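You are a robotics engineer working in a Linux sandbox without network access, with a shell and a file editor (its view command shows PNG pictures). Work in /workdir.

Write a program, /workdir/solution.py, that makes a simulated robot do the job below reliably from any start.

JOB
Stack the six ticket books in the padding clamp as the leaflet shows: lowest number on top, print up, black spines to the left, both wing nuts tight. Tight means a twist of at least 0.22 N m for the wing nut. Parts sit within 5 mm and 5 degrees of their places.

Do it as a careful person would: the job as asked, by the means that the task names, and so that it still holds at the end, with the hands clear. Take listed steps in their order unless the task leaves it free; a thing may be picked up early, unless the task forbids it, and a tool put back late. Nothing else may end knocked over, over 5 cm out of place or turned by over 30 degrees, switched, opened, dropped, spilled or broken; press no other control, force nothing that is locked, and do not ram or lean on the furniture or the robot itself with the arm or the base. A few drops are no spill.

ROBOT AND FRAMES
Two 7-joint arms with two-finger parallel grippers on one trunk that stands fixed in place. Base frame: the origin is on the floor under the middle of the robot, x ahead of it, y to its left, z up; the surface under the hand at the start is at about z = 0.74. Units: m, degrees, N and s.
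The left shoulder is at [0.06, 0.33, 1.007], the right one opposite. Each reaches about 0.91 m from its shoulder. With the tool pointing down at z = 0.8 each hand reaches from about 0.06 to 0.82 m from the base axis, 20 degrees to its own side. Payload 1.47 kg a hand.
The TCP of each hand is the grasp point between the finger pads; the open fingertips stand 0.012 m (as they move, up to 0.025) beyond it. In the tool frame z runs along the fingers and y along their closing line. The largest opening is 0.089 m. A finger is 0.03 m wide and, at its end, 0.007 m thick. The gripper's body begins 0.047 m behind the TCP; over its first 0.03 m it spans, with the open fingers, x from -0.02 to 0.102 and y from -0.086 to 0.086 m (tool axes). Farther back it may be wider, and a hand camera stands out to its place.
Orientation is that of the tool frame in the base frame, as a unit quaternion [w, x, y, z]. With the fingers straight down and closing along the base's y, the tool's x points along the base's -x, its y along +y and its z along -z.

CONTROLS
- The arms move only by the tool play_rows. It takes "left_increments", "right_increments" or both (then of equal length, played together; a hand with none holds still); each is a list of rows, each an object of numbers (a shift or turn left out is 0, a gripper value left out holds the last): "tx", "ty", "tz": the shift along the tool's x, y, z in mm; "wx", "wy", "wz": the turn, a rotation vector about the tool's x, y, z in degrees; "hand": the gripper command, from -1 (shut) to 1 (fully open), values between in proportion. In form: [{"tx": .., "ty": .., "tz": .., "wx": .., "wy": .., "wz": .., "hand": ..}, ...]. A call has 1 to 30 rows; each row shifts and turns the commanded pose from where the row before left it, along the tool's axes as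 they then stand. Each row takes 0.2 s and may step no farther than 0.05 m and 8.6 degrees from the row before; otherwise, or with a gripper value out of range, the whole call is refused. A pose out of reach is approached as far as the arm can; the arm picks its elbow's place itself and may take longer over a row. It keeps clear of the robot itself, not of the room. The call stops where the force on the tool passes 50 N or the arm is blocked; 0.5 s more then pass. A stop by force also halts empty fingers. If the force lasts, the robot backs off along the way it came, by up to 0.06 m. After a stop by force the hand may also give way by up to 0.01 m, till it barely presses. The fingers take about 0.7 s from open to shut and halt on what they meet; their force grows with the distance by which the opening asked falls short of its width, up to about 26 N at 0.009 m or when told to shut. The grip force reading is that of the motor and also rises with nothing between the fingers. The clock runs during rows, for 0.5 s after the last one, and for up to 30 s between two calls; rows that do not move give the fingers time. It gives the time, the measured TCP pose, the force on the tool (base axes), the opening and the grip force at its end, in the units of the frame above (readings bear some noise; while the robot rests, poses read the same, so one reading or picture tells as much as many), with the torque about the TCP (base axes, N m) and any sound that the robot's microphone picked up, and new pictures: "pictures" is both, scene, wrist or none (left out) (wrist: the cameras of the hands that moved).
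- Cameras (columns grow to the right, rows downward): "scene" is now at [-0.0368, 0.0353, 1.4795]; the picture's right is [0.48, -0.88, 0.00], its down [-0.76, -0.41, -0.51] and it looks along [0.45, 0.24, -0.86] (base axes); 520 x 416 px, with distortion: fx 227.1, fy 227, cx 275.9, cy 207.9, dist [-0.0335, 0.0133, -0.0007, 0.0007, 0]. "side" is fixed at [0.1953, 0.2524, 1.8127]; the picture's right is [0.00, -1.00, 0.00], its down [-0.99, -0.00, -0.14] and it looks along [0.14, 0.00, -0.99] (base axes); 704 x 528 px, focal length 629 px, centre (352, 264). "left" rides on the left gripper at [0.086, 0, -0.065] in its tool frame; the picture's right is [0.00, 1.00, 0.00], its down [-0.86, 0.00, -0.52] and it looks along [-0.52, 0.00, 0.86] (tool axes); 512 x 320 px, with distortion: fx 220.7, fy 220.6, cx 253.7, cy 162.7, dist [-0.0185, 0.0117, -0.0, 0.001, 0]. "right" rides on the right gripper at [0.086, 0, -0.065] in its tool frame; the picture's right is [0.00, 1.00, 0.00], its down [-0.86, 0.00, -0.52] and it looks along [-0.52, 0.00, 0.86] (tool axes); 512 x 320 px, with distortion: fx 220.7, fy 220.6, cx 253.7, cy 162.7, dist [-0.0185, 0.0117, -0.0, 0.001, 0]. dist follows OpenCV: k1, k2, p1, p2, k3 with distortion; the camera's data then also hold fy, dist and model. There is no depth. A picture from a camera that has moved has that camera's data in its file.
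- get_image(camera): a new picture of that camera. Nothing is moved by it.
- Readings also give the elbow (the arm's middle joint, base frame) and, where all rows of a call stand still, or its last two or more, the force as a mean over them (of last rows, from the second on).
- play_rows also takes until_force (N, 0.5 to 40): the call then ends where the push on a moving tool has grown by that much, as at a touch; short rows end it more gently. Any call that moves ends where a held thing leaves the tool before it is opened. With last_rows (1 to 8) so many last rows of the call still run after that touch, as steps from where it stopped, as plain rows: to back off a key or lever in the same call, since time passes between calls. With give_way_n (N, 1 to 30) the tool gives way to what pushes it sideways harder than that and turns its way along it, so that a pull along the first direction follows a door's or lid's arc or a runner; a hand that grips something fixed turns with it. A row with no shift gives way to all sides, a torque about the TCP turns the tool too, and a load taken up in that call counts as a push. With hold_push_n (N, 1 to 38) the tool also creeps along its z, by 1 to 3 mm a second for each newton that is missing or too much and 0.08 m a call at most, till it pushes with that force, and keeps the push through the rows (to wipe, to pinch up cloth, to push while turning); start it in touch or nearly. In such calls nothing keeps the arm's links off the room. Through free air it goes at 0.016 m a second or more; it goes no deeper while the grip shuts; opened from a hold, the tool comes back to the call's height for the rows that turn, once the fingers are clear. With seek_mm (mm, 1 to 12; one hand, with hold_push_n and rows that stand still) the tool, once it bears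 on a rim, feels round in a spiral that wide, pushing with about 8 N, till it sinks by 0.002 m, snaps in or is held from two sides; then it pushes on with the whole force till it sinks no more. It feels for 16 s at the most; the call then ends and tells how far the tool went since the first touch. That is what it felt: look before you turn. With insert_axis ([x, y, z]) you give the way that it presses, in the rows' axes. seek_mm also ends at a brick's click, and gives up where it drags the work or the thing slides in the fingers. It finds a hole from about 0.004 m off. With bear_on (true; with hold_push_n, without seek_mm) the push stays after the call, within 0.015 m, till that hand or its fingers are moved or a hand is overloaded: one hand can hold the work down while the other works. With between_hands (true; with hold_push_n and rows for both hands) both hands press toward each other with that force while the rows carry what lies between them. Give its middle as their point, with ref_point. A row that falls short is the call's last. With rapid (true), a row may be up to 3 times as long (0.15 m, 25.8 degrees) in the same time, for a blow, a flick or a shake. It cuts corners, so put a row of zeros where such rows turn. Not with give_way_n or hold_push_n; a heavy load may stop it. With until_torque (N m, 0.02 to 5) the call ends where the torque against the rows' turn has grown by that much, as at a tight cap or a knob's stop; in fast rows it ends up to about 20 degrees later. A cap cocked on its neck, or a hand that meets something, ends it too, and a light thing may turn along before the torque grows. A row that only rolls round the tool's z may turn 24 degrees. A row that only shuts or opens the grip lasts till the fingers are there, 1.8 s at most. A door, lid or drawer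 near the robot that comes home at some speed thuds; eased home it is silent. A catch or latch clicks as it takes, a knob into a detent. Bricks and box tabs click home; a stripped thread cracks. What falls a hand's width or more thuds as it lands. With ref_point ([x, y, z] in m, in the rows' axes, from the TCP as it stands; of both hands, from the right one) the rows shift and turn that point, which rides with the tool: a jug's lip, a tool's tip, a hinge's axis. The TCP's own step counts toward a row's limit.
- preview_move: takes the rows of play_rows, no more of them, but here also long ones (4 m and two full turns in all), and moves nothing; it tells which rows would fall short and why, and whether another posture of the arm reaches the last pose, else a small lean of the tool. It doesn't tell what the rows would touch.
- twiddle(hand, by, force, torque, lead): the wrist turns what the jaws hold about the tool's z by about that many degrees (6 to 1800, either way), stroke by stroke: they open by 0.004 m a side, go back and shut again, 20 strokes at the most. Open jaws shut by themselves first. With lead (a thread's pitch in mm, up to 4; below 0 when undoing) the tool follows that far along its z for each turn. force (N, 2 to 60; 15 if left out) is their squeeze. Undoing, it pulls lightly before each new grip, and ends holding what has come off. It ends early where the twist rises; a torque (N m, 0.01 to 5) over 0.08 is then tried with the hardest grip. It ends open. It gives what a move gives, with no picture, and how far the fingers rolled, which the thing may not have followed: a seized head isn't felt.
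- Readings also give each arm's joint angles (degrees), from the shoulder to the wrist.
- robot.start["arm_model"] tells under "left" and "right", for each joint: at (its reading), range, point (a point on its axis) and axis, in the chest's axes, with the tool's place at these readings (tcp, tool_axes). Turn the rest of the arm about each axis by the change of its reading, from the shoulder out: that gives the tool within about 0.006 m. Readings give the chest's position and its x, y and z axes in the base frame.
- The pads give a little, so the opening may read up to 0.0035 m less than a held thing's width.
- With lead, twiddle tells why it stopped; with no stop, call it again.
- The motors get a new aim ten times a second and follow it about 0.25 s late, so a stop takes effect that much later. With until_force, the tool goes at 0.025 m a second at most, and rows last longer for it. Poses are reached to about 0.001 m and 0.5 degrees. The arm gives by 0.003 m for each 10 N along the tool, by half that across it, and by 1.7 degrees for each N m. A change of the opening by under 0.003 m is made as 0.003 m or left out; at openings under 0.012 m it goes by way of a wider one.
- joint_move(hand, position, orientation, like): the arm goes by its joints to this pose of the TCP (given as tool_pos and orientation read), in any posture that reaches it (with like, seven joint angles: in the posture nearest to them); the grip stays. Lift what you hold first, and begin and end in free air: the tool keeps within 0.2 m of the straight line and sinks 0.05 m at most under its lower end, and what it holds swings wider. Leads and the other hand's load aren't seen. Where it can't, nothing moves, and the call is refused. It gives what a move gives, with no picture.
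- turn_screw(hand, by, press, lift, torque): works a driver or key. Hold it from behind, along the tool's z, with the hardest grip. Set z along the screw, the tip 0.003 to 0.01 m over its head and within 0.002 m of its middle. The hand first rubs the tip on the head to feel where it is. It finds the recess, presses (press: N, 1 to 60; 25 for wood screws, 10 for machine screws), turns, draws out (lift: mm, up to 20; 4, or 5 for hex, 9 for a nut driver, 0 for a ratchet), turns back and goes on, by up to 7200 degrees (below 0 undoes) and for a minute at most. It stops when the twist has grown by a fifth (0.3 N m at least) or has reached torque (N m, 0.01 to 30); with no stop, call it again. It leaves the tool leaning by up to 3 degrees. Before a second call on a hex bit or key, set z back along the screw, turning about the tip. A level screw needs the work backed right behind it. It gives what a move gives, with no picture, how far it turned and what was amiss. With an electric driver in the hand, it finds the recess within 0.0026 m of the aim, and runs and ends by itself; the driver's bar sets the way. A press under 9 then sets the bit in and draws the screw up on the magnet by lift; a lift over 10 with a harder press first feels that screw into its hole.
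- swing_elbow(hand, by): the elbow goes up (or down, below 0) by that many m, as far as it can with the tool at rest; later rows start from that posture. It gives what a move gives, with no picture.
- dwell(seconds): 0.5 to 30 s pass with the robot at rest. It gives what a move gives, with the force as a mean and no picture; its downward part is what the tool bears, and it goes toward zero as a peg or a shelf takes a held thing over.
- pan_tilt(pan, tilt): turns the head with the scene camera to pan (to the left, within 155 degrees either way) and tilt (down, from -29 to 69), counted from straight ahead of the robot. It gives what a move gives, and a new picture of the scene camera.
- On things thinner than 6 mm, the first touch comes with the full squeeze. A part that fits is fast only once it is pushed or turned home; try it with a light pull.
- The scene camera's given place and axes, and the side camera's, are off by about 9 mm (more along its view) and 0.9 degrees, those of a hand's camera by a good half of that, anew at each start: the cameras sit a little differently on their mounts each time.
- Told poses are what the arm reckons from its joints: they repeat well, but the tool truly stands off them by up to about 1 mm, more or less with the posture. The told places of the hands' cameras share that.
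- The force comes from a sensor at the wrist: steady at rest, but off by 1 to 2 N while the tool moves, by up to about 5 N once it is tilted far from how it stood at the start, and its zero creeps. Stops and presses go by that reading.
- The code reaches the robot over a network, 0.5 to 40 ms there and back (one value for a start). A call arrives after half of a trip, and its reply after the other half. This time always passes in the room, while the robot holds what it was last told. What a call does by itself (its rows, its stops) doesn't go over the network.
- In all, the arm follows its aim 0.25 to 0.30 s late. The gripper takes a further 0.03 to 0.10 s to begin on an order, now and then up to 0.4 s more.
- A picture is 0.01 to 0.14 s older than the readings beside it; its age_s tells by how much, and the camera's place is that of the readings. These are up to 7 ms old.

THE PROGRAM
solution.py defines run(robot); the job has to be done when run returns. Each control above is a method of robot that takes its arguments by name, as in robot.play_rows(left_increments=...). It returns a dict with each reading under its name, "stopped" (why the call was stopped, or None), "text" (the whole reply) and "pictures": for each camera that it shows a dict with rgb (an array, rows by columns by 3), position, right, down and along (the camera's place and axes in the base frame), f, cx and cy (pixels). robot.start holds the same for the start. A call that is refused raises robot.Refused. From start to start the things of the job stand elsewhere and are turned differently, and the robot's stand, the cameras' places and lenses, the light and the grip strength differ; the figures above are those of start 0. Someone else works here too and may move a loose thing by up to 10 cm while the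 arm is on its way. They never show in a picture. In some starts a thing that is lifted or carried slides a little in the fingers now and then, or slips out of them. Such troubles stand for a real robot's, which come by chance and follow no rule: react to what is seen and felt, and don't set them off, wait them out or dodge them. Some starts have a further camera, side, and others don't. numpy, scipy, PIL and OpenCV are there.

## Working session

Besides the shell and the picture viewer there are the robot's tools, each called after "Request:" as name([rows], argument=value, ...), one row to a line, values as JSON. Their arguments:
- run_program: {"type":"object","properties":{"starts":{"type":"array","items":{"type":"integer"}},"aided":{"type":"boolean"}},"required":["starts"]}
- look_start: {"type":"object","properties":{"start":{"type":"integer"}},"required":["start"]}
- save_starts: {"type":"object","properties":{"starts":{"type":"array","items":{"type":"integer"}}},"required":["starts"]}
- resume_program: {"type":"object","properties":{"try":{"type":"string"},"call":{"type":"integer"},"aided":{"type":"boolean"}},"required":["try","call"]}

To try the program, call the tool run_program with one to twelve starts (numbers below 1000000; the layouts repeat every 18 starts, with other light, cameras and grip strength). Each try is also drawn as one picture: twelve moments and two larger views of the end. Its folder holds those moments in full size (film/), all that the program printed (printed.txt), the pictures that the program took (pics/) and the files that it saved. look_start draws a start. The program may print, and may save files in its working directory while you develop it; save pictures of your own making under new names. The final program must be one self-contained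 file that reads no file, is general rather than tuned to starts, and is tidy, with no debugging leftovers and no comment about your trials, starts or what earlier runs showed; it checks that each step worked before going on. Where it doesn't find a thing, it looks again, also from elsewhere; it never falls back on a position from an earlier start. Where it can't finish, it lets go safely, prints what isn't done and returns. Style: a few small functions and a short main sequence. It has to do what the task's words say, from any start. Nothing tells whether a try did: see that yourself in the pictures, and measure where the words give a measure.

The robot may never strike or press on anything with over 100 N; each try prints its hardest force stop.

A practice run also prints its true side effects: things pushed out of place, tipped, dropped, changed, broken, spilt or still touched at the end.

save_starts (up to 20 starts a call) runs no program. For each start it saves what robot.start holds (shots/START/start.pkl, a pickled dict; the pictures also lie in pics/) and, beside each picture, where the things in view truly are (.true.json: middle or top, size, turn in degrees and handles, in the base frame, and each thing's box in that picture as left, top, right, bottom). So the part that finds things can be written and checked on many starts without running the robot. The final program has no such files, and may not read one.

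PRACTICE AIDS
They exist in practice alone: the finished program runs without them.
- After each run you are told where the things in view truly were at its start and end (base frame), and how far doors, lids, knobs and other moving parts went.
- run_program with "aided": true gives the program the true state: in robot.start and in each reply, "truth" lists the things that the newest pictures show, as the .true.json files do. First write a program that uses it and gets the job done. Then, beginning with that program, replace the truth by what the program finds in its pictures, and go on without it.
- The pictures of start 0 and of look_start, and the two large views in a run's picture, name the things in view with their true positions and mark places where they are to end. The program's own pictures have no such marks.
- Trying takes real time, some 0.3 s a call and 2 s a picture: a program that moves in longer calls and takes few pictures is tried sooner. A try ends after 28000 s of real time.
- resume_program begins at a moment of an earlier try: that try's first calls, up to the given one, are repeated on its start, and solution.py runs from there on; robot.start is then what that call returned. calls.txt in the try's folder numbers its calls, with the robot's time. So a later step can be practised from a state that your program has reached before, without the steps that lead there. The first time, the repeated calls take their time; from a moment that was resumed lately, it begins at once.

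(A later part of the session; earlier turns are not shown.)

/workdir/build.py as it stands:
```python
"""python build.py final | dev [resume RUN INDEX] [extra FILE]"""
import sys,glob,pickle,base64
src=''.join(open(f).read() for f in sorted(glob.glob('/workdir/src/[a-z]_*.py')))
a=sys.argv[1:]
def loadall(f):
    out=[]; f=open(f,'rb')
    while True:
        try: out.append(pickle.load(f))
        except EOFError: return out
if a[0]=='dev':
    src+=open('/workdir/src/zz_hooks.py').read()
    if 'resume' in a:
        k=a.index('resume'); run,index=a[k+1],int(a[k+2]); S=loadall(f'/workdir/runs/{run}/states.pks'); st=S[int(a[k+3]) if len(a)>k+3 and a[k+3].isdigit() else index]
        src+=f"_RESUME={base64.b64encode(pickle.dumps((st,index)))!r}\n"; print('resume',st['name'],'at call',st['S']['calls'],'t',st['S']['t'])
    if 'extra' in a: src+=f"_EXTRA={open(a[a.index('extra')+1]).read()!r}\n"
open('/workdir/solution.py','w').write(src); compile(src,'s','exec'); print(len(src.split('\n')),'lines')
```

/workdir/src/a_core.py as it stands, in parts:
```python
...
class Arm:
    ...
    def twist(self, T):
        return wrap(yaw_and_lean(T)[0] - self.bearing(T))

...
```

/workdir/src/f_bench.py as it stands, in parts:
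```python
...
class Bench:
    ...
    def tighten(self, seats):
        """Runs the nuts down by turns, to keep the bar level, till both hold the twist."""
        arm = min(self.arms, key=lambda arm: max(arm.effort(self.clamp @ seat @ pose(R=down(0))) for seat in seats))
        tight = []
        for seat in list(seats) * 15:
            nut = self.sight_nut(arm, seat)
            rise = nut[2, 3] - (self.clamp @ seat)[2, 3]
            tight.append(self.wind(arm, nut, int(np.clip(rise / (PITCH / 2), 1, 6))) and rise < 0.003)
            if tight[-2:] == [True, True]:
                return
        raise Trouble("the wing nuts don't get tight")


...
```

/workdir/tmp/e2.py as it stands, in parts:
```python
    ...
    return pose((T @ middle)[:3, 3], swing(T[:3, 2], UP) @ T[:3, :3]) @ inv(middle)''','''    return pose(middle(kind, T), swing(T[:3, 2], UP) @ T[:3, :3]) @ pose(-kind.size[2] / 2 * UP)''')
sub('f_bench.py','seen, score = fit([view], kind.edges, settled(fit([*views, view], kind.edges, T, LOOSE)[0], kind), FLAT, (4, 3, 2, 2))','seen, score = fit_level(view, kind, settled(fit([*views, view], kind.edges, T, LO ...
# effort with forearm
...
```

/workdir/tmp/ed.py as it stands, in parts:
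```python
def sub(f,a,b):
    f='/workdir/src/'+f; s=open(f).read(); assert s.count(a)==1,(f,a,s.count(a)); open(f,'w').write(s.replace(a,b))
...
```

```bash
cd /workdir && cat src/b_vision.py src/c_parts.py
```

```text
# ---------------------------------------------------------------- pictures

CELL = 0.003
GRID = np.stack(np.meshgrid(np.arange(0.1, 0.9, CELL), np.arange(-0.7, 0.9, CELL), [0.0], indexing="ij"), -1)[:, :, 0]


def sample(image, pixels, method=cv2.INTER_CUBIC):
    return cv2.remap(image, pixels.astype(np.float32), None, method)


def blur(image, sigma):
    return cv2.GaussianBlur(image, (0, 0), sigma)


def relative_colours(image):
    """Two colour ratios and the brightness, as logarithms, less the mat's: that takes out the light and the cast."""
    red, green, blue = np.moveaxis(np.log(image + 10), -1, 0)
    colours, mat = np.stack([red - green, green - blue, 0.3 * green], -1), np.array([0.03, 0.13, 1.49])
    for radius in (0.14, 0.1, 0.06):
        near = norm(colours - mat, axis=-1) < radius
        mat = np.median(colours[near], axis=0) if near.any() else mat
    return (colours - mat).astype(np.float32)


def colour_gap(colours, glare, shade):
    """How far the colours are from the line between glare and shade."""
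    offset, line = colours - glare, shade - glare
    return norm(offset - np.clip(offset @ line / (line @ line), 0, 1)[..., None] * line, axis=-1)


class View:
    """A hand camera's picture, placed by the tool's pose and the camera's measured mount."""

    def __init__(self, picture, arm):
        self.image = blur(picture["rgb"].astype(np.float32), 0.7)
        self.focal, self.centre = np.array([picture["f"], picture["fy"]]), np.array([picture["cx"], picture["cy"]])
        self.distortion = picture["dist"]
        axes = np.c_[picture["right"], picture["down"], picture["along"]] @ CAMERA[:3, :3].T
        self.tool = pose(arm.get("tool_pos"), Rotation.from_matrix(axes).as_matrix())
        self.camera = self.tool @ arm.mount
        self.colours = relative_colours(self.image)
        self.gaps = {name: colour_gap(self.colours, *np.float32(tint)) for name, tint in TINTS.items()}
        self.least_gap = np.minimum(np.min(list(self.gaps.values()), axis=0), 0.12)
        self.free = np.pad(np.ones(np.subtract(self.image.shape[:2], 8), np.uint8), 4)
        self.free = self.without(apply(self.tool, (finger(arm.opening) + link) * [1, side, 1])
                                 for side in (1, -1) for link in ([0, 0, 0], [0, 0.012, -0.025])).free

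    def pixels(self, local):
        """Where points, given in the camera's frame, show in the picture."""
        k1, k2, p1, p2, _ = self.distortion
        xy = local[..., :2] / np.maximum(local[..., 2:], 1e-3)
        r2 = np.minimum((xy ** 2).sum(-1, keepdims=True), 4)
        gain = 1 + k1 * r2 + k2 * r2 ** 2 + 2 * (xy @ [p2, p1])[..., None]
        return (xy * gain + r2 * [p2, p1]) * self.focal + self.centre

    def project(self, points):
        return self.pixels(apply(inv(self.camera), points))

    def without(self, bodies):
        """This view, less the parts that the bodies cover; each is given by its corners."""
        view = copy.copy(self)
        view.free = self.free.copy()
        for points in bodies:
            cv2.fillConvexPoly(view.free, cv2.convexHull(self.project(points).clip(-3000, 3000).astype(np.int32)), 0)
        return view

    def at(self, image, points):
        """The values of an image the size of this picture at rows of points; zero where they are hidden."""
        return sample(image * self.free, self.project(points), cv2.INTER_LINEAR)

    def painted(self, colours):
        """The image of where, of all known colours, one of these is the nearest."""
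        return (np.min([self.gaps[colour] for colour in colours], axis=0) <= self.least_gap).astype(np.float32)

    def brass(self):
        """The image of where there is brass."""
        warmth, yellowness = self.colours[..., 0], self.colours[..., 1]
        return ((yellowness - warmth > 0.15) & (warmth > 0.03) & (yellowness > 0.25)).astype(np.float32)

    def steel(self):
        """The image of where there is bare steel."""
        gap = colour_gap(self.colours, *np.float32([(-0.01, -0.1, 0.15), (0.055, 0.025, 0.01)]))
        return (gap < np.minimum(self.gaps["mat"], 0.045)).astype(np.float32)

    def contrast(self):
        """The image of the edges' strength, from 0 to 1; long straight edges count for little."""
        slope = norm(np.dstack([cv2.Sobel(self.image, -1, 1, 0), cv2.Sobel(self.image, -1, 0, 1)]), axis=-1)
        moments = cv2.cornerEigenValsAndVecs(np.ascontiguousarray(self.image[..., 1]), 17, 3)
        return np.clip(slope / 48 - 0.17, 0, 1) * np.minimum(5 * moments[..., 1] / (moments[..., 0] + 1e-6), 1)

    def find_edges(self, edges, local, reach):
        """The edges that show with the model at local, where the picture has them, their normals and weights."""
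        points = apply(local, edges[:, 0])
        facing = np.einsum("nkj,nj->nk", edges[:, 2:] @ local[:3, :3].T, points) < 0
        pixels = self.pixels(points)
        shown = facing.all(1) & (sample(self.free, pixels[None], cv2.INTER_NEAREST)[0] > 0)
        if not shown.any():
            return np.zeros((0, 3)), np.zeros((0, 2)), np.zeros((0, 2)), np.zeros(0)
        edges, pixels = edges[shown], pixels[shown]
        normals = unit(self.pixels(apply(local, edges[:, 0] + 1e-4 * edges[:, 1])) - pixels)[:, ::-1] * [1, -1]
        steps = np.arange(-reach - 1, reach + 1.1, 0.5)
        profile = sample(self.image, pixels[:, None] + steps[:, None] * normals[:, None])
        slope = norm(profile[:, 2:] - profile[:, :-2], axis=2)
        before, middle, after, steps = slope[:, :-2], slope[:, 1:-1], slope[:, 2:], steps[2:-2]
        peaks = middle * (middle > before) * (middle >= after)
        best = np.arange(len(peaks)), np.argmax(np.sqrt(peaks) * np.exp(-(steps / reach) ** 2), 1)
        offset = steps[best[1]] + 0.25 * ((before - after) / np.minimum(before + after - 2 * middle, -1e-6))[best]
        return edges[:, 0], pixels + offset[:, None] * normals, normals, np.minimum(peaks[best] / 10, 1) ** 2


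def align(views, edges, locate, spread, reaches):
    """Fits the values that locate turns into the model's pose in each camera. Gives them and the share that fits."""
    def misses(values):
        return np.concatenate([((view.pixels(apply(local, points)) - pixels) * normals).sum(1)
                               for view, local, (points, pixels, normals, _) in zip(views, locate(values), found)])

    values = np.zeros(len(spread))
    for reach in reaches:
        found = [view.find_edges(edges, local, reach) for view, local in zip(views, locate(values))]
        weights, miss = np.concatenate([f[3] for f in found]), misses(values)
        slopes = np.stack([misses(values + 1e-3 * change) - miss for change in np.diag(spread)], 1) * 1e3
        step = np.zeros(len(spread))
        for _ in range(4):
            weighted = slopes.T * weights / (1 + ((miss + slopes @ step) / (reach / 4)) ** 2)
            step = -np.linalg.solve(weighted @ slopes + np.eye(len(spread)), weighted @ miss + values / spread)
        values = values + step * spread
    return values, (weights * np.exp(-misses(values) ** 2)).sum() / max(len(weights), 30)


def fit(views, edges, T, spread, reaches=(8, 5, 3, 2, 2)):
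    """The pose near T at which the edges match the views, and the share of them that do."""
    cameras = [inv(view.camera) for view in views]
    values, score = align(views, edges, lambda v: [c @ nudged(T, v) for c in cameras], np.array(spread), reaches)
    return nudged(T, values), score


def best_fit(views, edges, starts, spread, reaches=(8, 5, 3, 2, 2)):
    return max((fit(views, edges, T, spread, reaches) for T in starts), key=lambda found: found[1])


def peaks_of(plan, least):
    """Where on the grid the plan peaks at that value or more, the highest first."""
    peaks = np.argwhere((plan == cv2.dilate(plan, np.ones((15, 15)))) & (plan >= least))
    return sorted(map(tuple, peaks), key=lambda cell: -plan[cell])


def rectangles(plan, size, count):
    """Poses on the grid of rectangles that the plan fills, with little of it around; the best first."""
    steps = CELL * np.arange(-int(size[1] / 2 / CELL) - 8, int(size[1] / 2 / CELL) + 9)
    offsets = np.stack(np.meshgrid(steps, steps, [0.0], indexing="ij"), -1)[:, :, 0]
    yaws, scores = range(-90, 90, 5), []
    for yaw in yaws:
        beyond = (np.abs(offsets @ turn(UP, yaw))[..., :2] - np.divide(size[:2], 2)).max(-1)
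        inner, border = beyond < 0, (beyond > 0.003) & (beyond < 0.012)
        scores.append(cv2.filter2D(plan, -1, inner / inner.sum() - border / border.sum(), borderType=cv2.BORDER_CONSTANT))
    best = np.argmax(scores, axis=0)
    return [pose(GRID[cell], turn(UP, yaws[best[cell]])) for cell in peaks_of(blur(np.max(scores, axis=0), 1), 0.2)[:count]]


# ---------------------------------------------------------------- the parts

def rectangle(x, y):
    return np.array([[x, y], [-x, y], [-x, -y], [x, -y]]) / 2


def circle(diameter):
    angles = np.radians(np.arange(0, 360, 15))
    return np.c_[np.cos(angles), np.sin(angles)] * diameter / 2 * 1.008


def edge(a, b, faces, gap):
    """Samples of the edge from a to b: place, direction and two normals that must face the camera."""
    count = max(1, round(norm(b - a) / gap))
    return [[a + (b - a) * (k + 0.5) / count, unit(b - a), *faces] for k in range(count)]


def sides(polygon, z):
    corners = np.c_[polygon, np.full(len(polygon), z)]
    return zip(corners, np.roll(corners, -1, axis=0))


def mark(polygon, z, facing=UP, gap=0.003):
    """The edges of a hole or a print in a flat face."""
    return np.array([s for a, b in sides(polygon, z) for s in edge(a, b, (facing, facing), gap)])


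def prism(polygon, low, high, gap=0.003):
    """The edges of an upright prism over an anticlockwise polygon."""
    samples = [*mark(polygon, high, UP, gap), *mark(polygon, low, -UP, gap)]
    normals = [unit(np.cross(b - a, UP)) for a, b in sides(polygon, low)]
    for (a, b), normal, before in zip(sides(polygon, low), normals, np.roll(normals, 1, axis=0)):
        rise = (high - low) * UP
        samples += edge(a, b, (UP, normal), gap) + edge(a + rise, b + rise, (-UP, normal), gap)
        samples += edge(a, a + rise, (normal, -before), gap) + edge(a, a + rise, (-normal, before), gap)
    return np.array(samples)


def ring(diameter, bore, height):
    return np.r_[prism(circle(diameter), 0, height), mark(circle(bore), height), mark(circle(bore), 0, -UP)]


def placed(T, edges):
    return np.concatenate([apply(T, edges[:, :1]), edges[:, 1:] @ T[:3, :3].T], axis=1)


TINTS = {  # each colour in glare and in shade, as relative_colours gives it
    "mat": [(0, -0.015, 0.04), (0, 0.03, -0.08)], "black": [(0.03, -0.03, -0.17), (0, -0.05, -0.45)],
    "wood": [(0.16, 0.1, -0.02), (0.24, 0.25, -0.12)], "tan": [(0.05, 0.14, 0.13), (0.16, 0.26, 0.09)],
    "base": [(-0.1, 0.03, 0.07), (-0.32, 0.23, -0.03)], "red": [(0.5, 0.02, -0.03), (0.95, 0.1, -0.18)],
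    "orange": [(0.15, 0.31, 0.09), (0.32, 0.55, 0.05)], "blue": [(-0.11, -0.15, 0.15), (-0.2, -0.23, 0.09)],
    "green": [(-0.12, 0.11, 0.14), (-0.2, 0.24, 0.11)], "pink": [(0.11, -0.13, 0.12), (0.29, -0.13, 0.08)],
    "yellow": [(0, 0.13, 0.15), (0.08, 0.75, 0.11)], "white": [(0.02, 0, 0.14), (0, -0.1, 0.16)]}
NUMBERS = {"0001": "white", "0101": "yellow", "0201": "pink", "0301": "green", "0401": "blue", "0501": "orange"}
PAPERS = ["tan", *NUMBERS.values()]
TABLE, MAT_TOP = 0.74, 0.752
PLATE, SEAT, ROD_TOP, ROD_Y, PEG, SPINE, PITCH = 0.022, 0.162, 0.173, 0.108, 0.013, 0.013, 0.00125
SOCKET = np.array([0.028, 0.0725])
ANGLE_BAR = np.array([[1.5, 1.5], [-20, 1.5], [-20, -1.5], [-1.5, -1.5], [-1.5, -20], [1.5, -20]]) / 1000
WING = np.array([[8.5, 3.5], [17.5, 9], [20, 16.3], [18, 20.7], [13.2, 21.2], [7.7, 12.5]]) / 1000

# A way to hold a part: the point midway between the fingers, the tool's axes, the part's width there, how far the
# fingertips go beyond that point, whether the part can be put in its place when held so, and the open fingers' play.
Pinch = namedtuple("Pinch", "centre axes width bite final play", defaults=(0.016,))
Pinch.opening = property(lambda pinch: min(pinch.width + pinch.play, 0.06))
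# turns: the turns about its upright axis with which a part fits its place equally well.
Kind = namedtuple("Kind", "name colours size edges pinches turns", defaults=((), (0,)))


def slab(name, colours, size, marks=(), offset=0.0, turns=(0, 180)):
    """A flat part, held across at offset from its middle towards the hand's camera, or else further out."""
    width, length, height = size
    pinches = [Pinch((0, side * along, height / 2), down(side * 90), width, height / 2 - 0.002, along == offset)
               for side in (1, -1) for along in (offset, 0.035, -0.035)]
    edges = [prism(rectangle(width, length), 0, height)] + [mark(polygon, height) for polygon in marks]
    return Kind(name, colours, size, np.concatenate(edges), pinches, turns)


MAT = slab("mat", ["mat"], (0.31, 0.78, MAT_TOP - TABLE))
HOLDER = slab("guides' holder", ["wood"], (0.048, 0.14, 0.018))
HOLES = [[pose([0, y, 0.005], turn(UP, yaw)) for yaw in range(0, 360, 90)] for y in (0.035, -0.035)]  # a guide's poses in it
BASE = slab("clamp", ["base"], (0.104, 0.256, PLATE), [rectangle(0.01, 0.01) + SOCKET * [1, side] for side in (1, -1)])
CLAMP_EDGES = np.concatenate([BASE.edges] + [mark(circle(0.007) + [0, y], ROD_TOP) for y in (ROD_Y, -ROD_Y)])
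BOARD = slab("pressing board", PAPERS, (0.052, 0.14, 0.012), offset=-0.009)
BOOK = slab("ticket book", PAPERS, (0.052, 0.14, 0.016), [rectangle(0.052, SPINE) + [0, 0.0635]], -0.009, (0,))
BAR = slab("top bar", ["red"], (0.028, 0.248, 0.012), [circle(0.01) + [0, y] for y in (ROD_Y, -ROD_Y)], 0.03)
# A guide that lies is pinched by one leg, across one leg, across both, or by its peg: place, side, width and bite.
LYING = [((x, y, z), *how) for z in (0.03, 0.05, 0.07) for x, y, *how in (
    (-0.014, 0, 0, 0.003, 0.005), (0, -0.014, 90, 0.003, 0.005), (0, -0.00925, 180, 0.0215, 0.006),
    (-0.00925, 0, 270, 0.0215, 0.006), (-0.0125, -0.0125, 225, 0.0304, 0.003))]
LYING += [((0, 0, -0.004), side, 0.0127 - 0.00008 * abs(side - 225), 0.004) for side in range(180, 271, 15)]
LYING += [((0, 0, 0.018), 225, 0.0127, 0.003)]
GUIDE = Kind("corner guide", None, (0.04, 0.04, 0.125),
             np.concatenate([prism(ANGLE_BAR, PEG, 0.125, 0.006), mark(ANGLE_BAR, 0.125, UP, 0.002),
                             prism(rectangle(0.009, 0.009), 0, PEG)]),
             [Pinch((-0.00925, -0.00925, 0.111), down(yaw), 0.0215, 0.012, True) for yaw in (0, 90)]
             + [Pinch(centre, down(side + 90 - lean, lean), width, bite, False, 0.01)
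                for centre, side, width, bite in LYING for lean in (90, -90) if lean < 0 or centre[2] < 0.04])
COLLAR = Kind("collar", None, (0.024, 0.024, 0.008), ring(0.024, 0.009, 0.008),
              [Pinch((0, 0, 0.004), down(yaw), 0.024, 0.005, True) for yaw in range(0, 360, 15)], range(0, 360, 60))
NUT = Kind("wing nut", None, (0.04, 0.04, 0.021),
           np.concatenate([ring(0.018, 0.008, 0.012)] + [
               placed(pose(R=turn(UP, yaw) @ turn(X, 90)), prism(WING, -0.00175, 0.00175, 0.002)) for yaw in (0, 180)]),
           [Pinch((0, 0, 0.006), down(yaw), 0.018, 0.004, True) for yaw in (0, 180)]
           + [Pinch((0, 0, 0.016), down(yaw), 0.04, 0.012, False) for yaw in (90, -90)]
           + [Pinch((0, side * 0.0065, 0.006), turn(X, -90 * side) @ down(yaw), 0.012, 0.003, False)
              for side in (1, -1) for yaw in (0, 180)], range(0, 360, 60))
```

```bash
cd /workdir && cat src/d_find.py src/e_plan.py src/zz_hooks.py; cat tmp/t61.py tmp/ed.py
```

```text
# ---------------------------------------------------------------- finding the parts

FLAT = (0.005, 0.005, 1e-5, 1e-5, 1e-5, 0.05)  # how far a fit may stray along and about a part's axes
LOOSE = (0.008, 0.008, 0.004, 0.1, 0.1, 0.1)
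RANDOM = np.random.default_rng(0)


def middle(kind, T):
    return apply(T, kind.size[2] / 2 * UP)


def face(kind, T):
    """A row of points all over the top of a flat part at T."""
    width, length, height = kind.size
    return apply(T, box_points([-0.42 * width, -0.48 * length, height], [0.42 * width, 0.48 * length, height], length / 45))[None]


def likeness(view, kind, T):
    """How much the top of a flat part at T looks like its kind: by its colour, and by its print or the lack of it."""
    top = face(kind, T)
    top = top[view.at(np.float32(1), top) > 0.99][None]
    if top.shape[1] < 150:
        return 0
    share, brightness = view.at(view.painted(kind.colours), top).mean(), view.at(view.colours[..., 2], top)[0]
    if kind is not BOOK:
        return share ** 2 * np.exp(-(kind is BOARD) * (brightness.std() / 0.04) ** 2)
    x, y, _ = apply(inv(T), top[0]).T
    ink = (y > kind.size[1] / 2 - SPINE) + 0.6 * ((abs(x - 0.011) < 0.0075) & (abs(y + 0.023) < 0.04))
    return 1.6 * np.sqrt(share) * max(0, unit(ink.mean() - ink) @ unit(brightness - brightness.mean())) ** 2


def outlines(view, kind, height, region=True):
    """Rough poses at that height, within a region of the grid, of patches with a flat part's colour and size."""
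    plan = view.at(view.painted(kind.colours), GRID + (height + kind.size[2]) * UP) * region
    return [shifted(T, height * UP) for T in rectangles(plan, kind.size, 2 + 2 * len(kind.colours))]


def find_slabs(view, kind, height, region=True, least=0.3):
    """The poses of the flat parts of a kind that lie at that height, the best match first."""
    found = []
    for rough in outlines(view, kind, height, region):
        fits = [fit([view], kind.edges, rough @ pose(R=turn(UP, yaw)) @ pose([x, y, 0]), FLAT, (6, 4, 3, 2, 2))
                for yaw in ((0, 180) if kind is BOOK else (0,))
                for x, y in ((0, 0), (0, 0.007), (0, 0.013), (0.005, 0), (-0.005, 0))]
        found.append(max(((score * likeness(view, kind, T), T) for T, score in fits), key=lambda pair: pair[0]))
    return [T for score, T in sorted(found, key=lambda pair: -pair[0]) if score > least]


def propped(kind, T):
    """The pose of a flat part as it lies at T, and with each of its edges in turn resting on something."""
    width, length, _ = kind.size
    hinges = [(side * width / 2 * X, side * tilt * Y) for side in (1, -1) for tilt in (12, 24)]
    hinges += [(side * length / 2 * Y, -side * 7 * X) for side in (1, -1)]
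    return [T] + [T @ pose(point, turn(tilt, 1)) @ pose(-point) for point, tilt in hinges]


def read_number(view, T):
    """The number on the stub of the book at T, or None if it can't be read."""
    def match(number):
        sheet = Image.new("L", (240, 90))
        ImageDraw.Draw(sheet).text((5, 5), number, 255, ImageFont.load_default(60), stroke_width=2)
        lettering = blur(np.pad(np.float32(sheet.crop(sheet.getbbox()).resize((70, 23))), 2), 1)
        return cv2.matchTemplate(ink, lettering, cv2.TM_CCOEFF_NORMED).max()

    stub = np.stack(np.meshgrid(np.arange(-0.024, 0.024, 0.0005), np.arange(0.052, 0.032, -0.0005), BOOK.size[2]), -1)
    ink = -sample(view.image[..., 1], view.project(apply(T, stub[:, :, 0])))
    number = max(NUMBERS, key=match)
    return number if match(number) > 0.5 else None


def find_standing(views, poses):
    """The pose of a guide that stands about at one of these, upright or leaning, and how well it fits."""
    axes = [0 * X] + [turn(UP, yaw) @ X for yaw in range(0, 360, 45)]
    starts = [T @ pose(R=turn(axis, 6)) for T in poses for axis in axes]
    return best_fit(views, GUIDE.edges, starts, (0.002, 0.002, 0.001, 0.04, 0.04, 0.15), (5, 3, 2, 2, 2))


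def find_lying(views, rough):
    """The pose of a guide that lies along the y axis of rough, and how well it fits."""
    def best(starts, reaches):
        fits = [fit(views, edges, T, (0.005, 0.005, 0.008, 0.06, 0.06, 0.3), reaches) for T in starts]
        return max(((T, score * np.sqrt(steeliness(T))) for T, score in fits), key=lambda found: found[1])

    def steeliness(T):
        return np.mean([view.at(cue, apply(T, body)[None]) for view, cue in zip(views, cues)])

    centre, cues = pose([-0.005, -0.005, GUIDE.size[2] / 2]), [view.steel() for view in views]
    edges, body = placed(inv(centre), GUIDE.edges), box_points([-0.003, -0.003, -0.045], [0.003, 0.003, 0.058], 0.003)
    rolls = [pose(R=turn(X, way) @ turn(UP, roll)) for way in (0, 180) for roll in range(0, 360, 30)]
    starts = [rough @ pose(rise * UP, turn(X, 90)) @ roll for rise in (-0.008, 0.004, 0.016) for roll in rolls]
    T, _ = best(starts, (12, 8, 5, 3, 2, 2))
    T, _ = best([T @ pose(slide * UP) @ roll for slide in (0, 0.012, -0.012) for roll in rolls], (6, 4, 3, 2, 2))
    changes = RANDOM.normal(0, [0.002, 0.002, 0.006, 0.02, 0.02, 0.3], (30, 6))
    T, score = best([T] + [nudged(T, change) for change in changes], (4, 3, 2, 2, 2))
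    return T @ inv(centre), score


def signs(view, kind):
    """A plan of where a nut seems to lie, by its brass, or a collar, as a spot on mat or wood unlike all round it."""
    def around(image, cells):
        return blur(view.at(image, points), cells)

    points = GRID + MAT_TOP * UP
    if kind is NUT:
        return around(view.brass(), 3)
    plan = sample(np.log(view.image + 10), view.project(points), cv2.INTER_LINEAR)
    ring_cells = np.round(9 * turn(UP * np.arange(48)[:, None], 7.5)[:, 0, :2]).astype(int)
    unlike = np.min([norm(plan - np.roll(plan, cell, (0, 1)), axis=-1) for cell in ring_cells], axis=0)
    ground = around(view.painted(["mat", "wood"]), 7) / (around(np.float32(1), 7) + 0.01)
    return 5 * blur(unlike * (view.at(np.float32(1), points) > 0.99), 2) * ground * (around(view.brass(), 3) < 0.1)


def find_attitude(views, kind, near, count=300):
    """The pose of a collar or a nut, however it lies, from close views, and how well it fits."""
    def cover(R, p):
        points = outline @ R.transpose(0, 2, 1) + p[:, None]
        return sum(sample(cue, view.project(points), cv2.INTER_LINEAR).mean(1) for view, cue in zip(views, cues))

    def refined(starts, reach):
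        return best_fit(views, edges, starts, [0.003] * 3 + [0.3] * 3, (reach, 3, 2, 2, 2))

    middle = pose(kind.size[2] / 2 * UP)
    edges = placed(inv(middle), kind.edges)
    outline = RANDOM.permutation(np.unique(edges[:, 0].round(4), axis=0))[:90]
    cues = [blur(view.brass(), 1) if kind is NUT else blur(view.contrast(), 1.5) for view in views]
    R = Rotation.from_euler("ZYZ", RANDOM.uniform(0, 2 * np.pi, (count, 3))).as_matrix()
    p = RANDOM.normal(near, [0.009, 0.009, 0.004], (count, 3))
    for size in np.geomspace(1, 0.15, 60):
        new_R, new_p = R @ turn(RANDOM.normal(0, 23, (count, 3)), size), RANDOM.normal(p, 0.003 * size)
        better = cover(new_R, new_p) > cover(R, p)
        R[better], p[better] = new_R[better], new_p[better]
    T, _ = refined(map(pose, p, R), 5)
    T, score = refined([T] + [nudged(T, change) for change in RANDOM.normal(0, [0.001] * 3 + [0.3] * 3, (100, 6))], 2)
    T = T @ pose(R=turn(X, 180 * (kind is COLLAR and T[2, 2] < 0))) @ inv(middle)
    points = apply(T, kind.edges[:, 0])
    brassy = np.mean([view.at(view.brass(), points[None]) for view in views]) > 0.3
    return T, score * (brassy == (kind is NUT) and points[:, 2].min() > TABLE - 0.004)


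def settled(T, kind):
    """T put level, if it is nearly so."""
    if angle(T[:3, 2], UP) > (1.5 if kind is GUIDE else 5):
        return T
    return pose(middle(kind, T), swing(T[:3, 2], UP) @ T[:3, :3]) @ pose(-kind.size[2] / 2 * UP)


def fit_level(view, kind, T):
    """The pose of a part that may have slid and turned on the table since it was at T, and how well it fits."""
    centre = pose(middle(kind, T))
    moved, score = fit([view], placed(inv(centre) @ T, kind.edges), centre, FLAT, (4, 3, 2, 2))
    return moved @ inv(centre) @ T, score


def calibrate(views, start):
    """The camera's mount and the clamp's pose that best explain these views of the clamp, and how well."""
    def locate(values):
        mount, clamp = nudged(CAMERA, values[:6]), nudged(start, values[6:12])
        return [inv(view.tool @ mount) @ shifted(clamp, error) for view, error in zip(views, values[12:].reshape(-1, 3))]

    spread = np.r_[0.004, 0.004, 0.007, [0.01] * 3, np.multiply(FLAT, 2), [0.0003] * 3 * len(views)]
    values, score = align(views, CLAMP_EDGES, locate, spread, (14, 10, 7, 5, 3, 2, 2))
    return nudged(CAMERA, values[:6]), nudged(start, values[6:12]), score


def find_in_hand(view, kind, expected):
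    """The pose of a held part in the tool's frame; it may have slid or tipped between the pads."""
    slides = [pose([x, 0, z], turn(Y, tip)) for x, z, tip in
              ((0, 0, 0), (0.008, 0, 0), (-0.008, 0, 0), (0, 0.006, 0), (0, 0, 10), (0, 0, -10))]
    T, score = best_fit([view], placed(expected, kind.edges), [view.tool @ slide for slide in slides],
                        (0.005, 0.0003, kind.size[1] / 70, 0.004, 0.1, 0.004), (12, 8, 5, 3, 2, 2))
    return inv(view.tool) @ T @ expected, score


# ---------------------------------------------------------------- choosing a grasp

LEANS = range(-30, 61, 15)
Item = namedtuple("Item", "kind T views")
# held: the part's pose in the tool's frame. goal: its pose in the clamp's frame, or None to set it down for a new grip.
Plan = namedtuple("Plan", "cost arm item pinch held goal")


def lies(item):
    return item.kind is GUIDE and item.T[2, 2] < 0.7


def crowding(tool, opening, boxes):
    """Near zero if the hand has room between the boxes; it grows steeply as it comes to touch one."""
    return np.exp(min(1 - clearance(apply(tool, hand(opening)), boxes) / 0.0015, 12))


def clear_of_mat(tool, pinch, mat):
    """The tool drawn back along its axis till the fingers clear the mat and the table."""
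    side = np.r_[finger(pinch.width), finger(pinch.opening)]
    points = apply(tool, np.r_[side, side * [1, -1, 1]])
    over_mat = (abs(apply(inv(mat), points)[:, :2]) < np.divide(MAT.size[:2], 2) + 0.002).all(1)
    return tool @ pose(max(0, (np.where(over_mat, MAT_TOP, TABLE) + 0.0003 - points[:, 2]).max()) / tool[2, 2] * UP)


def overlap(points, pinch):
    """How far each point, given in the tool's frame, lies within the outline of the pads."""
    return np.minimum(fingertip(pinch.width) - points[:, 2], 0.015 - abs(points[:, 0]))


def grasps(kind, T, mat):
    """The pinches that the hand can lean to for the part at T, with the tool's pose and how far the pads overlap."""
    for pinch in kind.pinches:
        square = T @ pose(pinch.centre, pinch.axes)
        frames = [square]
        if kind in (COLLAR, NUT) and abs(square[2, 1]) < 0.5:
            frames += [pose(square[:3, 3], down(heading(square[:3, 1]) + 90, lean)) @ pose(slide * X)
                       for lean in LEANS[:5] for slide in (0, 0.007, -0.007, 0.011, -0.011)]
        for frame in frames:
            if frame[2, 2] < -0.85 and abs(frame[2, 1]) < 0.48:
                tool = clear_of_mat(frame @ pose((pinch.bite - fingertip(pinch.width)) * UP), pinch, mat)
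                touches = apply(inv(tool) @ square, np.outer([0.5, -0.5], pinch.width * Y))
                points = apply(inv(tool) @ T, kind.edges[:, 0])
                if (abs(points[overlap(points, pinch) > 0, 1]) < pinch.width / 2 + 0.003).all():
                    final = pinch.final and angle(frame[:3, 2], square[:3, 2]) < 3
                    yield pinch._replace(final=final), tool, overlap(touches, pinch).min()


def landing(kind, pinch, held):
    """How badly a held part lands when it is set down at the best lean of the tool, and that lean."""
    def badness(up):
        drop = (apply(held, kind.edges[:, 0]) @ up).min() - (finger(pinch.width) @ up).min()
        return angle(held[:3, 2], up) / 30 + max(0, drop) / 0.02

    return min((badness(down(0, lean)[2]) + abs(lean) / 1000, lean) for lean in LEANS) if kind in (COLLAR, NUT) else (0, 0)


# ================================================================ DEV HOOKS
import pickle, base64, os, time, traceback
np.set_printoptions(precision=1, suppress=True, linewidth=200)
_S = dict(calls=0, t=0.0, views=0, tag='')
def _log(*a):
    with open('log.txt', 'a') as f: print(f"{_S['calls']:4d} {_S['t']:6.1f}", *a, file=f)
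def _p(T):
    return f"({T[0,3]*1e3:.1f} {T[1,3]*1e3:.1f} {T[2,3]*1e3:.1f} y{heading(T[:3,0]):.1f} t{angle(T[:3,2],UP):.1f})"
def _truth(things):
    news = []
    for t in things:
        row = np.r_[np.multiply(t['centre'], 1e3), t['yaw'], t['tilt']].round().astype(int); known = _S.setdefault('truth', {}).setdefault(t['name'], [])
        if not any((row == k).all() for k in known): news.append(t['name'].split()[0] + '(' + ' '.join(map(str, row)) + ')'); known.append(row)
    if news: _log('   TRUTH', ' '.join(news))
class _Proxy:
    def __init__(self, robot): self._r, self.start, self.Refused = robot, robot.start, robot.Refused
    def __getattr__(self, name):
        f = getattr(self._r, name)
        def g(**k):
            before = _S.get('last'); r = f(**k); _S['last'] = {q: w for q, w in r.items() if q.endswith(('elbow', 'tool_pos'))}
            if name == 'swing_elbow': h = k['hand']; _log('     swing', h, before[h + '_elbow'], '->', r[h + '_elbow'], 'tool moved', np.subtract(r[h + '_tool_pos'], before[h + '_tool_pos']) * 1e3, r['stopped'], 'J', np.round(r[h + '_joint angles']).astype(int), 'dt %.1f' % (r['time'] - _S['t']))
            if name == 'get_image' and r.get('truth'): _truth(r['truth'])
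            _S['calls'] += 1; _S['t'] = r.get('time', _S['t'])
            side = 'left' if 'left_increments' in k else 'right'
            if name == 'play_rows' and (r['stopped'] or r.get('sound')):
                _log('     STOP', side, str(r['stopped'])[:110], r.get('sound') or '', r[side + '_tool_pos'], 'F', r[side + '_wrist_force'], 'w', r[side + '_width'], *(('elbow', r[side + '_elbow']) if 'blocked' in str(r['stopped']) else ()))
            if name == 'play_rows' and 'seek_mm' in k: _log('     seek', r[side + '_tool_pos'], [l[:200] for l in r['text'].split('\n') if not l.startswith(('left_', 'right_', 'chest', 'time', 'head'))])
            return r
        return g
def _wrap(owner, name, after=None, before=None):
    f = owner[name] if isinstance(owner, dict) else getattr(owner, name)
    def g(*a, **k):
        if before: before(*a, **k)
        r = f(*a, **k)
        if after: after(r, *a, **k)
        return r
    owner.__setitem__(name, g) if isinstance(owner, dict) else setattr(owner, name, g)
_look = Arm.look
def _look2(arm):
    pic = arm.robot.get_image(camera=arm.side)["pictures"][arm.side]; _S['views'] += 1
    import sys
    tag = '/'.join(sys._getframe(k).f_code.co_name for k in range(2, 5) if sys._getframe(k).f_code.co_name not in ('g', 'look_from'))
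    d = dict(pic=dict(pic, rgb=cv2.imencode('.png', pic['rgb'])[1]), tcp=arm.get('tool_pos'), width=arm.opening, mount=arm.mount, side=arm.side, n=_S['views'], tag=tag, call=_S['calls'])
    with open('views.pks', 'ab') as f: pickle.dump(d, f)
    v = View(pic, arm); v.n = _S['views']
    _log(f"   view {v.n} {tag} {arm.side} yaw {yaw_and_lean(arm.pose)[0]:.0f} lean {norm(yaw_and_lean(arm.pose)[1]):.0f}", arm.pose[:3, 3] * 1e3, 'J', np.round(arm.get('joint angles')).astype(int))
    return v
Arm.look = _look2
def _fitlog(r, views, edges, *a, **k):
    import sys
    who = sys._getframe(2).f_code.co_name
    if who in ('take', 'check', 'sight_clamp', 'sight_nut', 'spot_guides', 'fit_level'): _log(f"      fit {who.replace('sight_nut', 'tighten')} {_p(r[0])} {r[1]:.2f}")
G = globals()
_wrap(G, 'fit', _fitlog); _wrap(G, 'best_fit', _fitlog)
_wrap(G, 'calibrate', lambda r, *a: _log('      calib', (r[0] - CAMERA)[:3, 3] * 1e3, _p(r[1]), f'{r[2]:.2f}'))
_wrap(G, 'find_in_hand', lambda r, v, kind, e: _log('      in hand', (r[0] - e)[:3, 3] * 1e3, rotvec(r[0][:3, :3] @ e[:3, :3].T), f'{r[1]:.2f}'))
_wrap(G, 'find_attitude', lambda r, v, kind, *a: _log('      attitude', kind.name, _p(r[0]), f'{r[1]:.2f}'))
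_wrap(G, 'find_lying', lambda r, *a: _log('      lying', _p(r[0]), f'roll {heading(r[0][2,:3]):.0f} {r[1]:.2f}'))
_wrap(G, 'find_standing', lambda r, *a: _log('      standing', _p(r[0]), f'{r[1]:.2f}'))
_wrap(G, 'read_number', lambda r, v, T: _log('      read', r, _p(T)))
_wrap(Arm, 'feel', lambda r, arm, *a: _log(f'      feel left {r*1e3:.1f}', arm.pose[:3, 3] * 1e3, 'F', arm.get('wrist_force')))
_wrap(Arm, 'grip', lambda r, arm, o: o == 0 and _log('      grip', arm.opening, 'F', arm.get('wrist_force')))
_wrap(Arm, 'can_reach', lambda r, arm, T: r or _log('      cannot reach', arm.side, _p(T)))
_wrap(Bench, 'choose', lambda p, *a: _log(f"  plan {p.item.kind.name} {p.arm.side} cost {p.cost:.2f} at {_p(p.item.T)} tool {_p(p.item.T @ inv(p.held))} w{p.pinch.width} ->", 'ASIDE' if p.goal is None else _p(p.goal)))
_wrap(Bench, 'find', lambda r, b, *a: _log('  items', ' '.join(i.kind.name.split()[0] + _p(i.T) for i in b.items)))
_wrap(Bench, 'wind', lambda r, b, arm, nut, n: _log('  wind', n, r, 'yaw', round(arm.yaw)))
_wrap(Arm, 'roll', lambda r, arm, d, **k: (abs(d) < 3 or k) and _log(f'      roll {d:.0f}', r, arm.get('torque'), arm.get('wrist_force'), arm.opening))
_wrap(Arm, 'move', lambda r, arm, *a, **k: __import__('sys')._getframe(2).f_code.co_name == 'wind' and arm.opening < .03 and _log('      roll 2', r, arm.get('torque'), arm.get('wrist_force'), arm.opening))
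def _state(b, *a):
    name = a[0].name + ' ' + (len(a) > 2 and a[2] or '') if hasattr(a[0], 'name') else 'tighten'
    _log('STEP', name)
    st = dict(bench={k: v for k, v in b.__dict__.items() if k not in ('robot', 'arms', 'active', 'items')}, active=b.arms.index(b.active), S=dict(_S), name=name,
              arms=[{k: (v if k != 'reading' else {q: w for q, w in v.items() if q not in ('pictures', 'truth')}) for k, v in a.__dict__.items() if k != 'robot'} for a in b.arms])
    with open('states.pks', 'ab') as f: pickle.dump(st, f)
_wrap(Bench, 'install', before=_state); _wrap(Bench, 'tighten', before=_state)
_print = print
def print(*a, **k):
    if 'file' not in k: _log('PRINT', *a); a = (f"[{_S['calls']}]",) + tuple(str(x)[:150] for x in a)
    _print(*a, **k)
_run, _steps = run, steps
def run(robot):
    global steps
    if globals().get('_RESUME'):
        st, index = pickle.loads(base64.b64decode(_RESUME))
        def init(b, robot):
            b.robot, b.items, b.arms = robot, [], []
            b.__dict__.update(st['bench'])
            for d in st['arms']:
                a = Arm.__new__(Arm); a.held = None; a.__dict__.update(d); a.robot = robot; b.arms.append(a)
            b.active = b.arms[st['active']]
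        Bench.__init__, Bench.survey = init, lambda b: None
        _S.update(st['S']); steps = lambda: list(_steps())[index:]
    t0 = time.time()
    exec(globals().get('_EXTRA', ''), globals())
    try: _run(_Proxy(robot))
    except Exception: _log(traceback.format_exc()); _print(traceback.format_exc()[-700:])
    _print(f"sim {_S['t']:.0f}s calls {_S['calls']} views {_S['views']} real {time.time()-t0:.0f}s cpu {time.process_time():.0f}s")
import re,glob,sys
for d in sorted(sum([glob.glob(f'/workdir/runs/{a}') for a in sys.argv[1:]],[])):
    on=False;o=[];st={}
    for l in open(d+'/log.txt'):
        if 'STEP tighten' in l: on=True
        if 'TRUTH' in l:
            for n,v in re.findall(r'(\w+)\(([^)]*)\)',l):
                v=list(map(int,v.split()))
                if n=='white': st['w']=v[2]
                if n=='wing' and v[2]>900: st[v[1]//150]=v
        if not on: continue
        if 'fit tighten' in l: n=[float(x) for x in re.findall(r'-?\d+\.\d*',l.split('tighten')[1])]; v=min([v for k,v in st.items() if k!='w'],key=lambda v:abs(v[1]-n[1])); cur=f"{'L' if n[1]>sum(v[1] for k,v in st.items() if k!='w')/(len(st)-1) else 'R'}{v[2]-900}/{v[3]}/w{st['w']-870}"; k=0; stop=''
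        if 'STOP' in l and 'torque' in l: stop='s'+re.search(r'row (\d+)',l)[1]
        if ' roll ' in l and 'roll 2 ' not in l: t0=re.search(r'\[([^]]*)\]',l)[1].split(',')[2].strip(); last=t0
        if 'roll 2 ' in l: k+=1; last=re.search(r'\[([^]]*)\]',l)[1].split(',')[2].strip()
        if ' wind ' in l: o.append(f"{cur}x{l.split()[3]}:{stop}{'+%d'%k if k else ''}={last}")
    print(d[-2:],*o[-8:])
def sub(f,a,b):
    f='/workdir/src/'+f; s=open(f).read(); assert s.count(a)==1,(f,a,s.count(a)); open(f,'w').write(s.replace(a,b))
def cut(f,a,b,new):
    f='/workdir/src/'+f; s=open(f).read(); assert s.count(a)==1,(f,a,s.count(a)); i=s.index(a); j=s.index(b,i+len(a)) if b else len(s); open(f,'w').write(s[:i]+new+s[j:])
```

```bash
cd /workdir && python tmp/t61.py "033*" | cut -c1-260 | head -80
```

```text
54 R24/46/w3x1:=0.02 L24/-98/w3x1:=0.03 R23/-133/w3x1:s9+20=0.07 L24/84/w3x1:s4+20=0.03 R23/45/w3x1:s4+1=0.64 L24/28/w2x1:=0.06 R23/22/w2x1:s3+1=0.55 L23/-98/w2x1:s6=0.48
55 R30/-121/w4x6:=0.04 L27/65/w4x1:=0.04 R26/-141/w4x3:=0.05 L26/-114/w4x1:=0.03 R25/39/w4x1:=0.04 L26/66/w4x1:=0.05 R24/-141/w4x1:s4+1=0.5 L25/-110/w4x1:s4+9=0.54
56 R30/-68/w4x6:=0.05 L27/65/w4x3:=0.03 R26/-145/w4x4:=0.05 L25/-117/w4x2:=0.05 R24/-145/w3x1:=0.06 L24/-115/w3x1:=0.08 R23/36/w3x1:s9=0.39 L23/66/w2x1:s6+1=0.77
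57 L30/59/w4x6:=0.03 R30/-61/w4x6:=0.01 L27/74/w4x6:=0.06 R26/-137/w3x3:s10+16=0.36 L23/75/w3x1:=0.09 R25/-158/w3x2:s3+11=0.46 L22/-105/w3x1:s3+1=0.61
58 R24/40/w4x1:=0.05 L25/-120/w3x1:=0.04 R23/-141/w3x1:=0.0 L24/60/w3x1:=0.08 R22/34/w2x1:s4+1=0.63 L24/-117/w2x1:s10+20=0.01 R22/-3/w2x1:s3=0.38 L23/29/w2x1:s4+1=0.67
59 L30/120/w4x6:=-0.03 R30/-1/w4x6:=0.0 L26/81/w4x4:=0.0 R27/51/w4x4:=0.0 L24/81/w3x1:=0.02 R24/50/w3x2:=0.03 L23/-97/w3x1:s10=0.35 R23/51/w2x1:s4+1=0.63
60 L30/0/w4x6:=0.04 R30/-67/w4x6:=0.02 L27/74/w4x5:=0.04 R26/-139/w3x3:=0.03 L24/-106/w3x1:=0.06 R24/41/w3x1:=0.05 L23/73/w3x1:s10+1=0.63 R24/-139/w3x2:s8+1=0.64
61 R23/-133/w3x1:=0.05 L24/-108/w3x1:=0.05 R23/47/w3x1:s7+6=0.58 L24/82/w2x1:s10+20=0.02 R22/-73/w2x1:s3=0.56 L23/-119/w2x1:s4+20=0.09 R22/-73/w2x1:s3+1=0.63 L23/-167/w2x1:s4+1=0.72
62
63 R25/45/w4x1:=0.05 L25/74/w4x1:=0.05 R25/-135/w4x1:=0.04 L24/-105/w3x1:=0.06 R24/44/w3x1:=0.08 L24/75/w3x1:=0.08 R23/-136/w3x1:s10+1=0.58 L23/-103/w2x1:s7+1=0.6
64 L30/180/w4x6:=0.0 R30/-60/w4x6:=-0.02 L27/-105/w4x5:=0.01 R26/-133/w4x5:=0.04 L24/75/w3x1:=0.03 R23/48/w3x1:s7+4=0.62 L23/-104/w2x1:s7+1=0.65
65
```

```bash
cd /workdir/tmp && cat > e1.py <<'EOF'
from ed import *
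sub('f_bench.py','"""Runs the nuts down by turns, to keep the bar level, till both hold the twist."""','"""Runs the nuts down by turns, to keep the bar level, till both have held the twist twice running."""')
sub('f_bench.py','for seat in list(seats) * 15:','for seat in list(seats) * 20:')
sub('f_bench.py','if tight[-2:] == [True, True]:','if tight[-4:] == [True] * 4:')
EOF
python e1.py && cd .. && python build.py dev
```

```text
1302 lines
```

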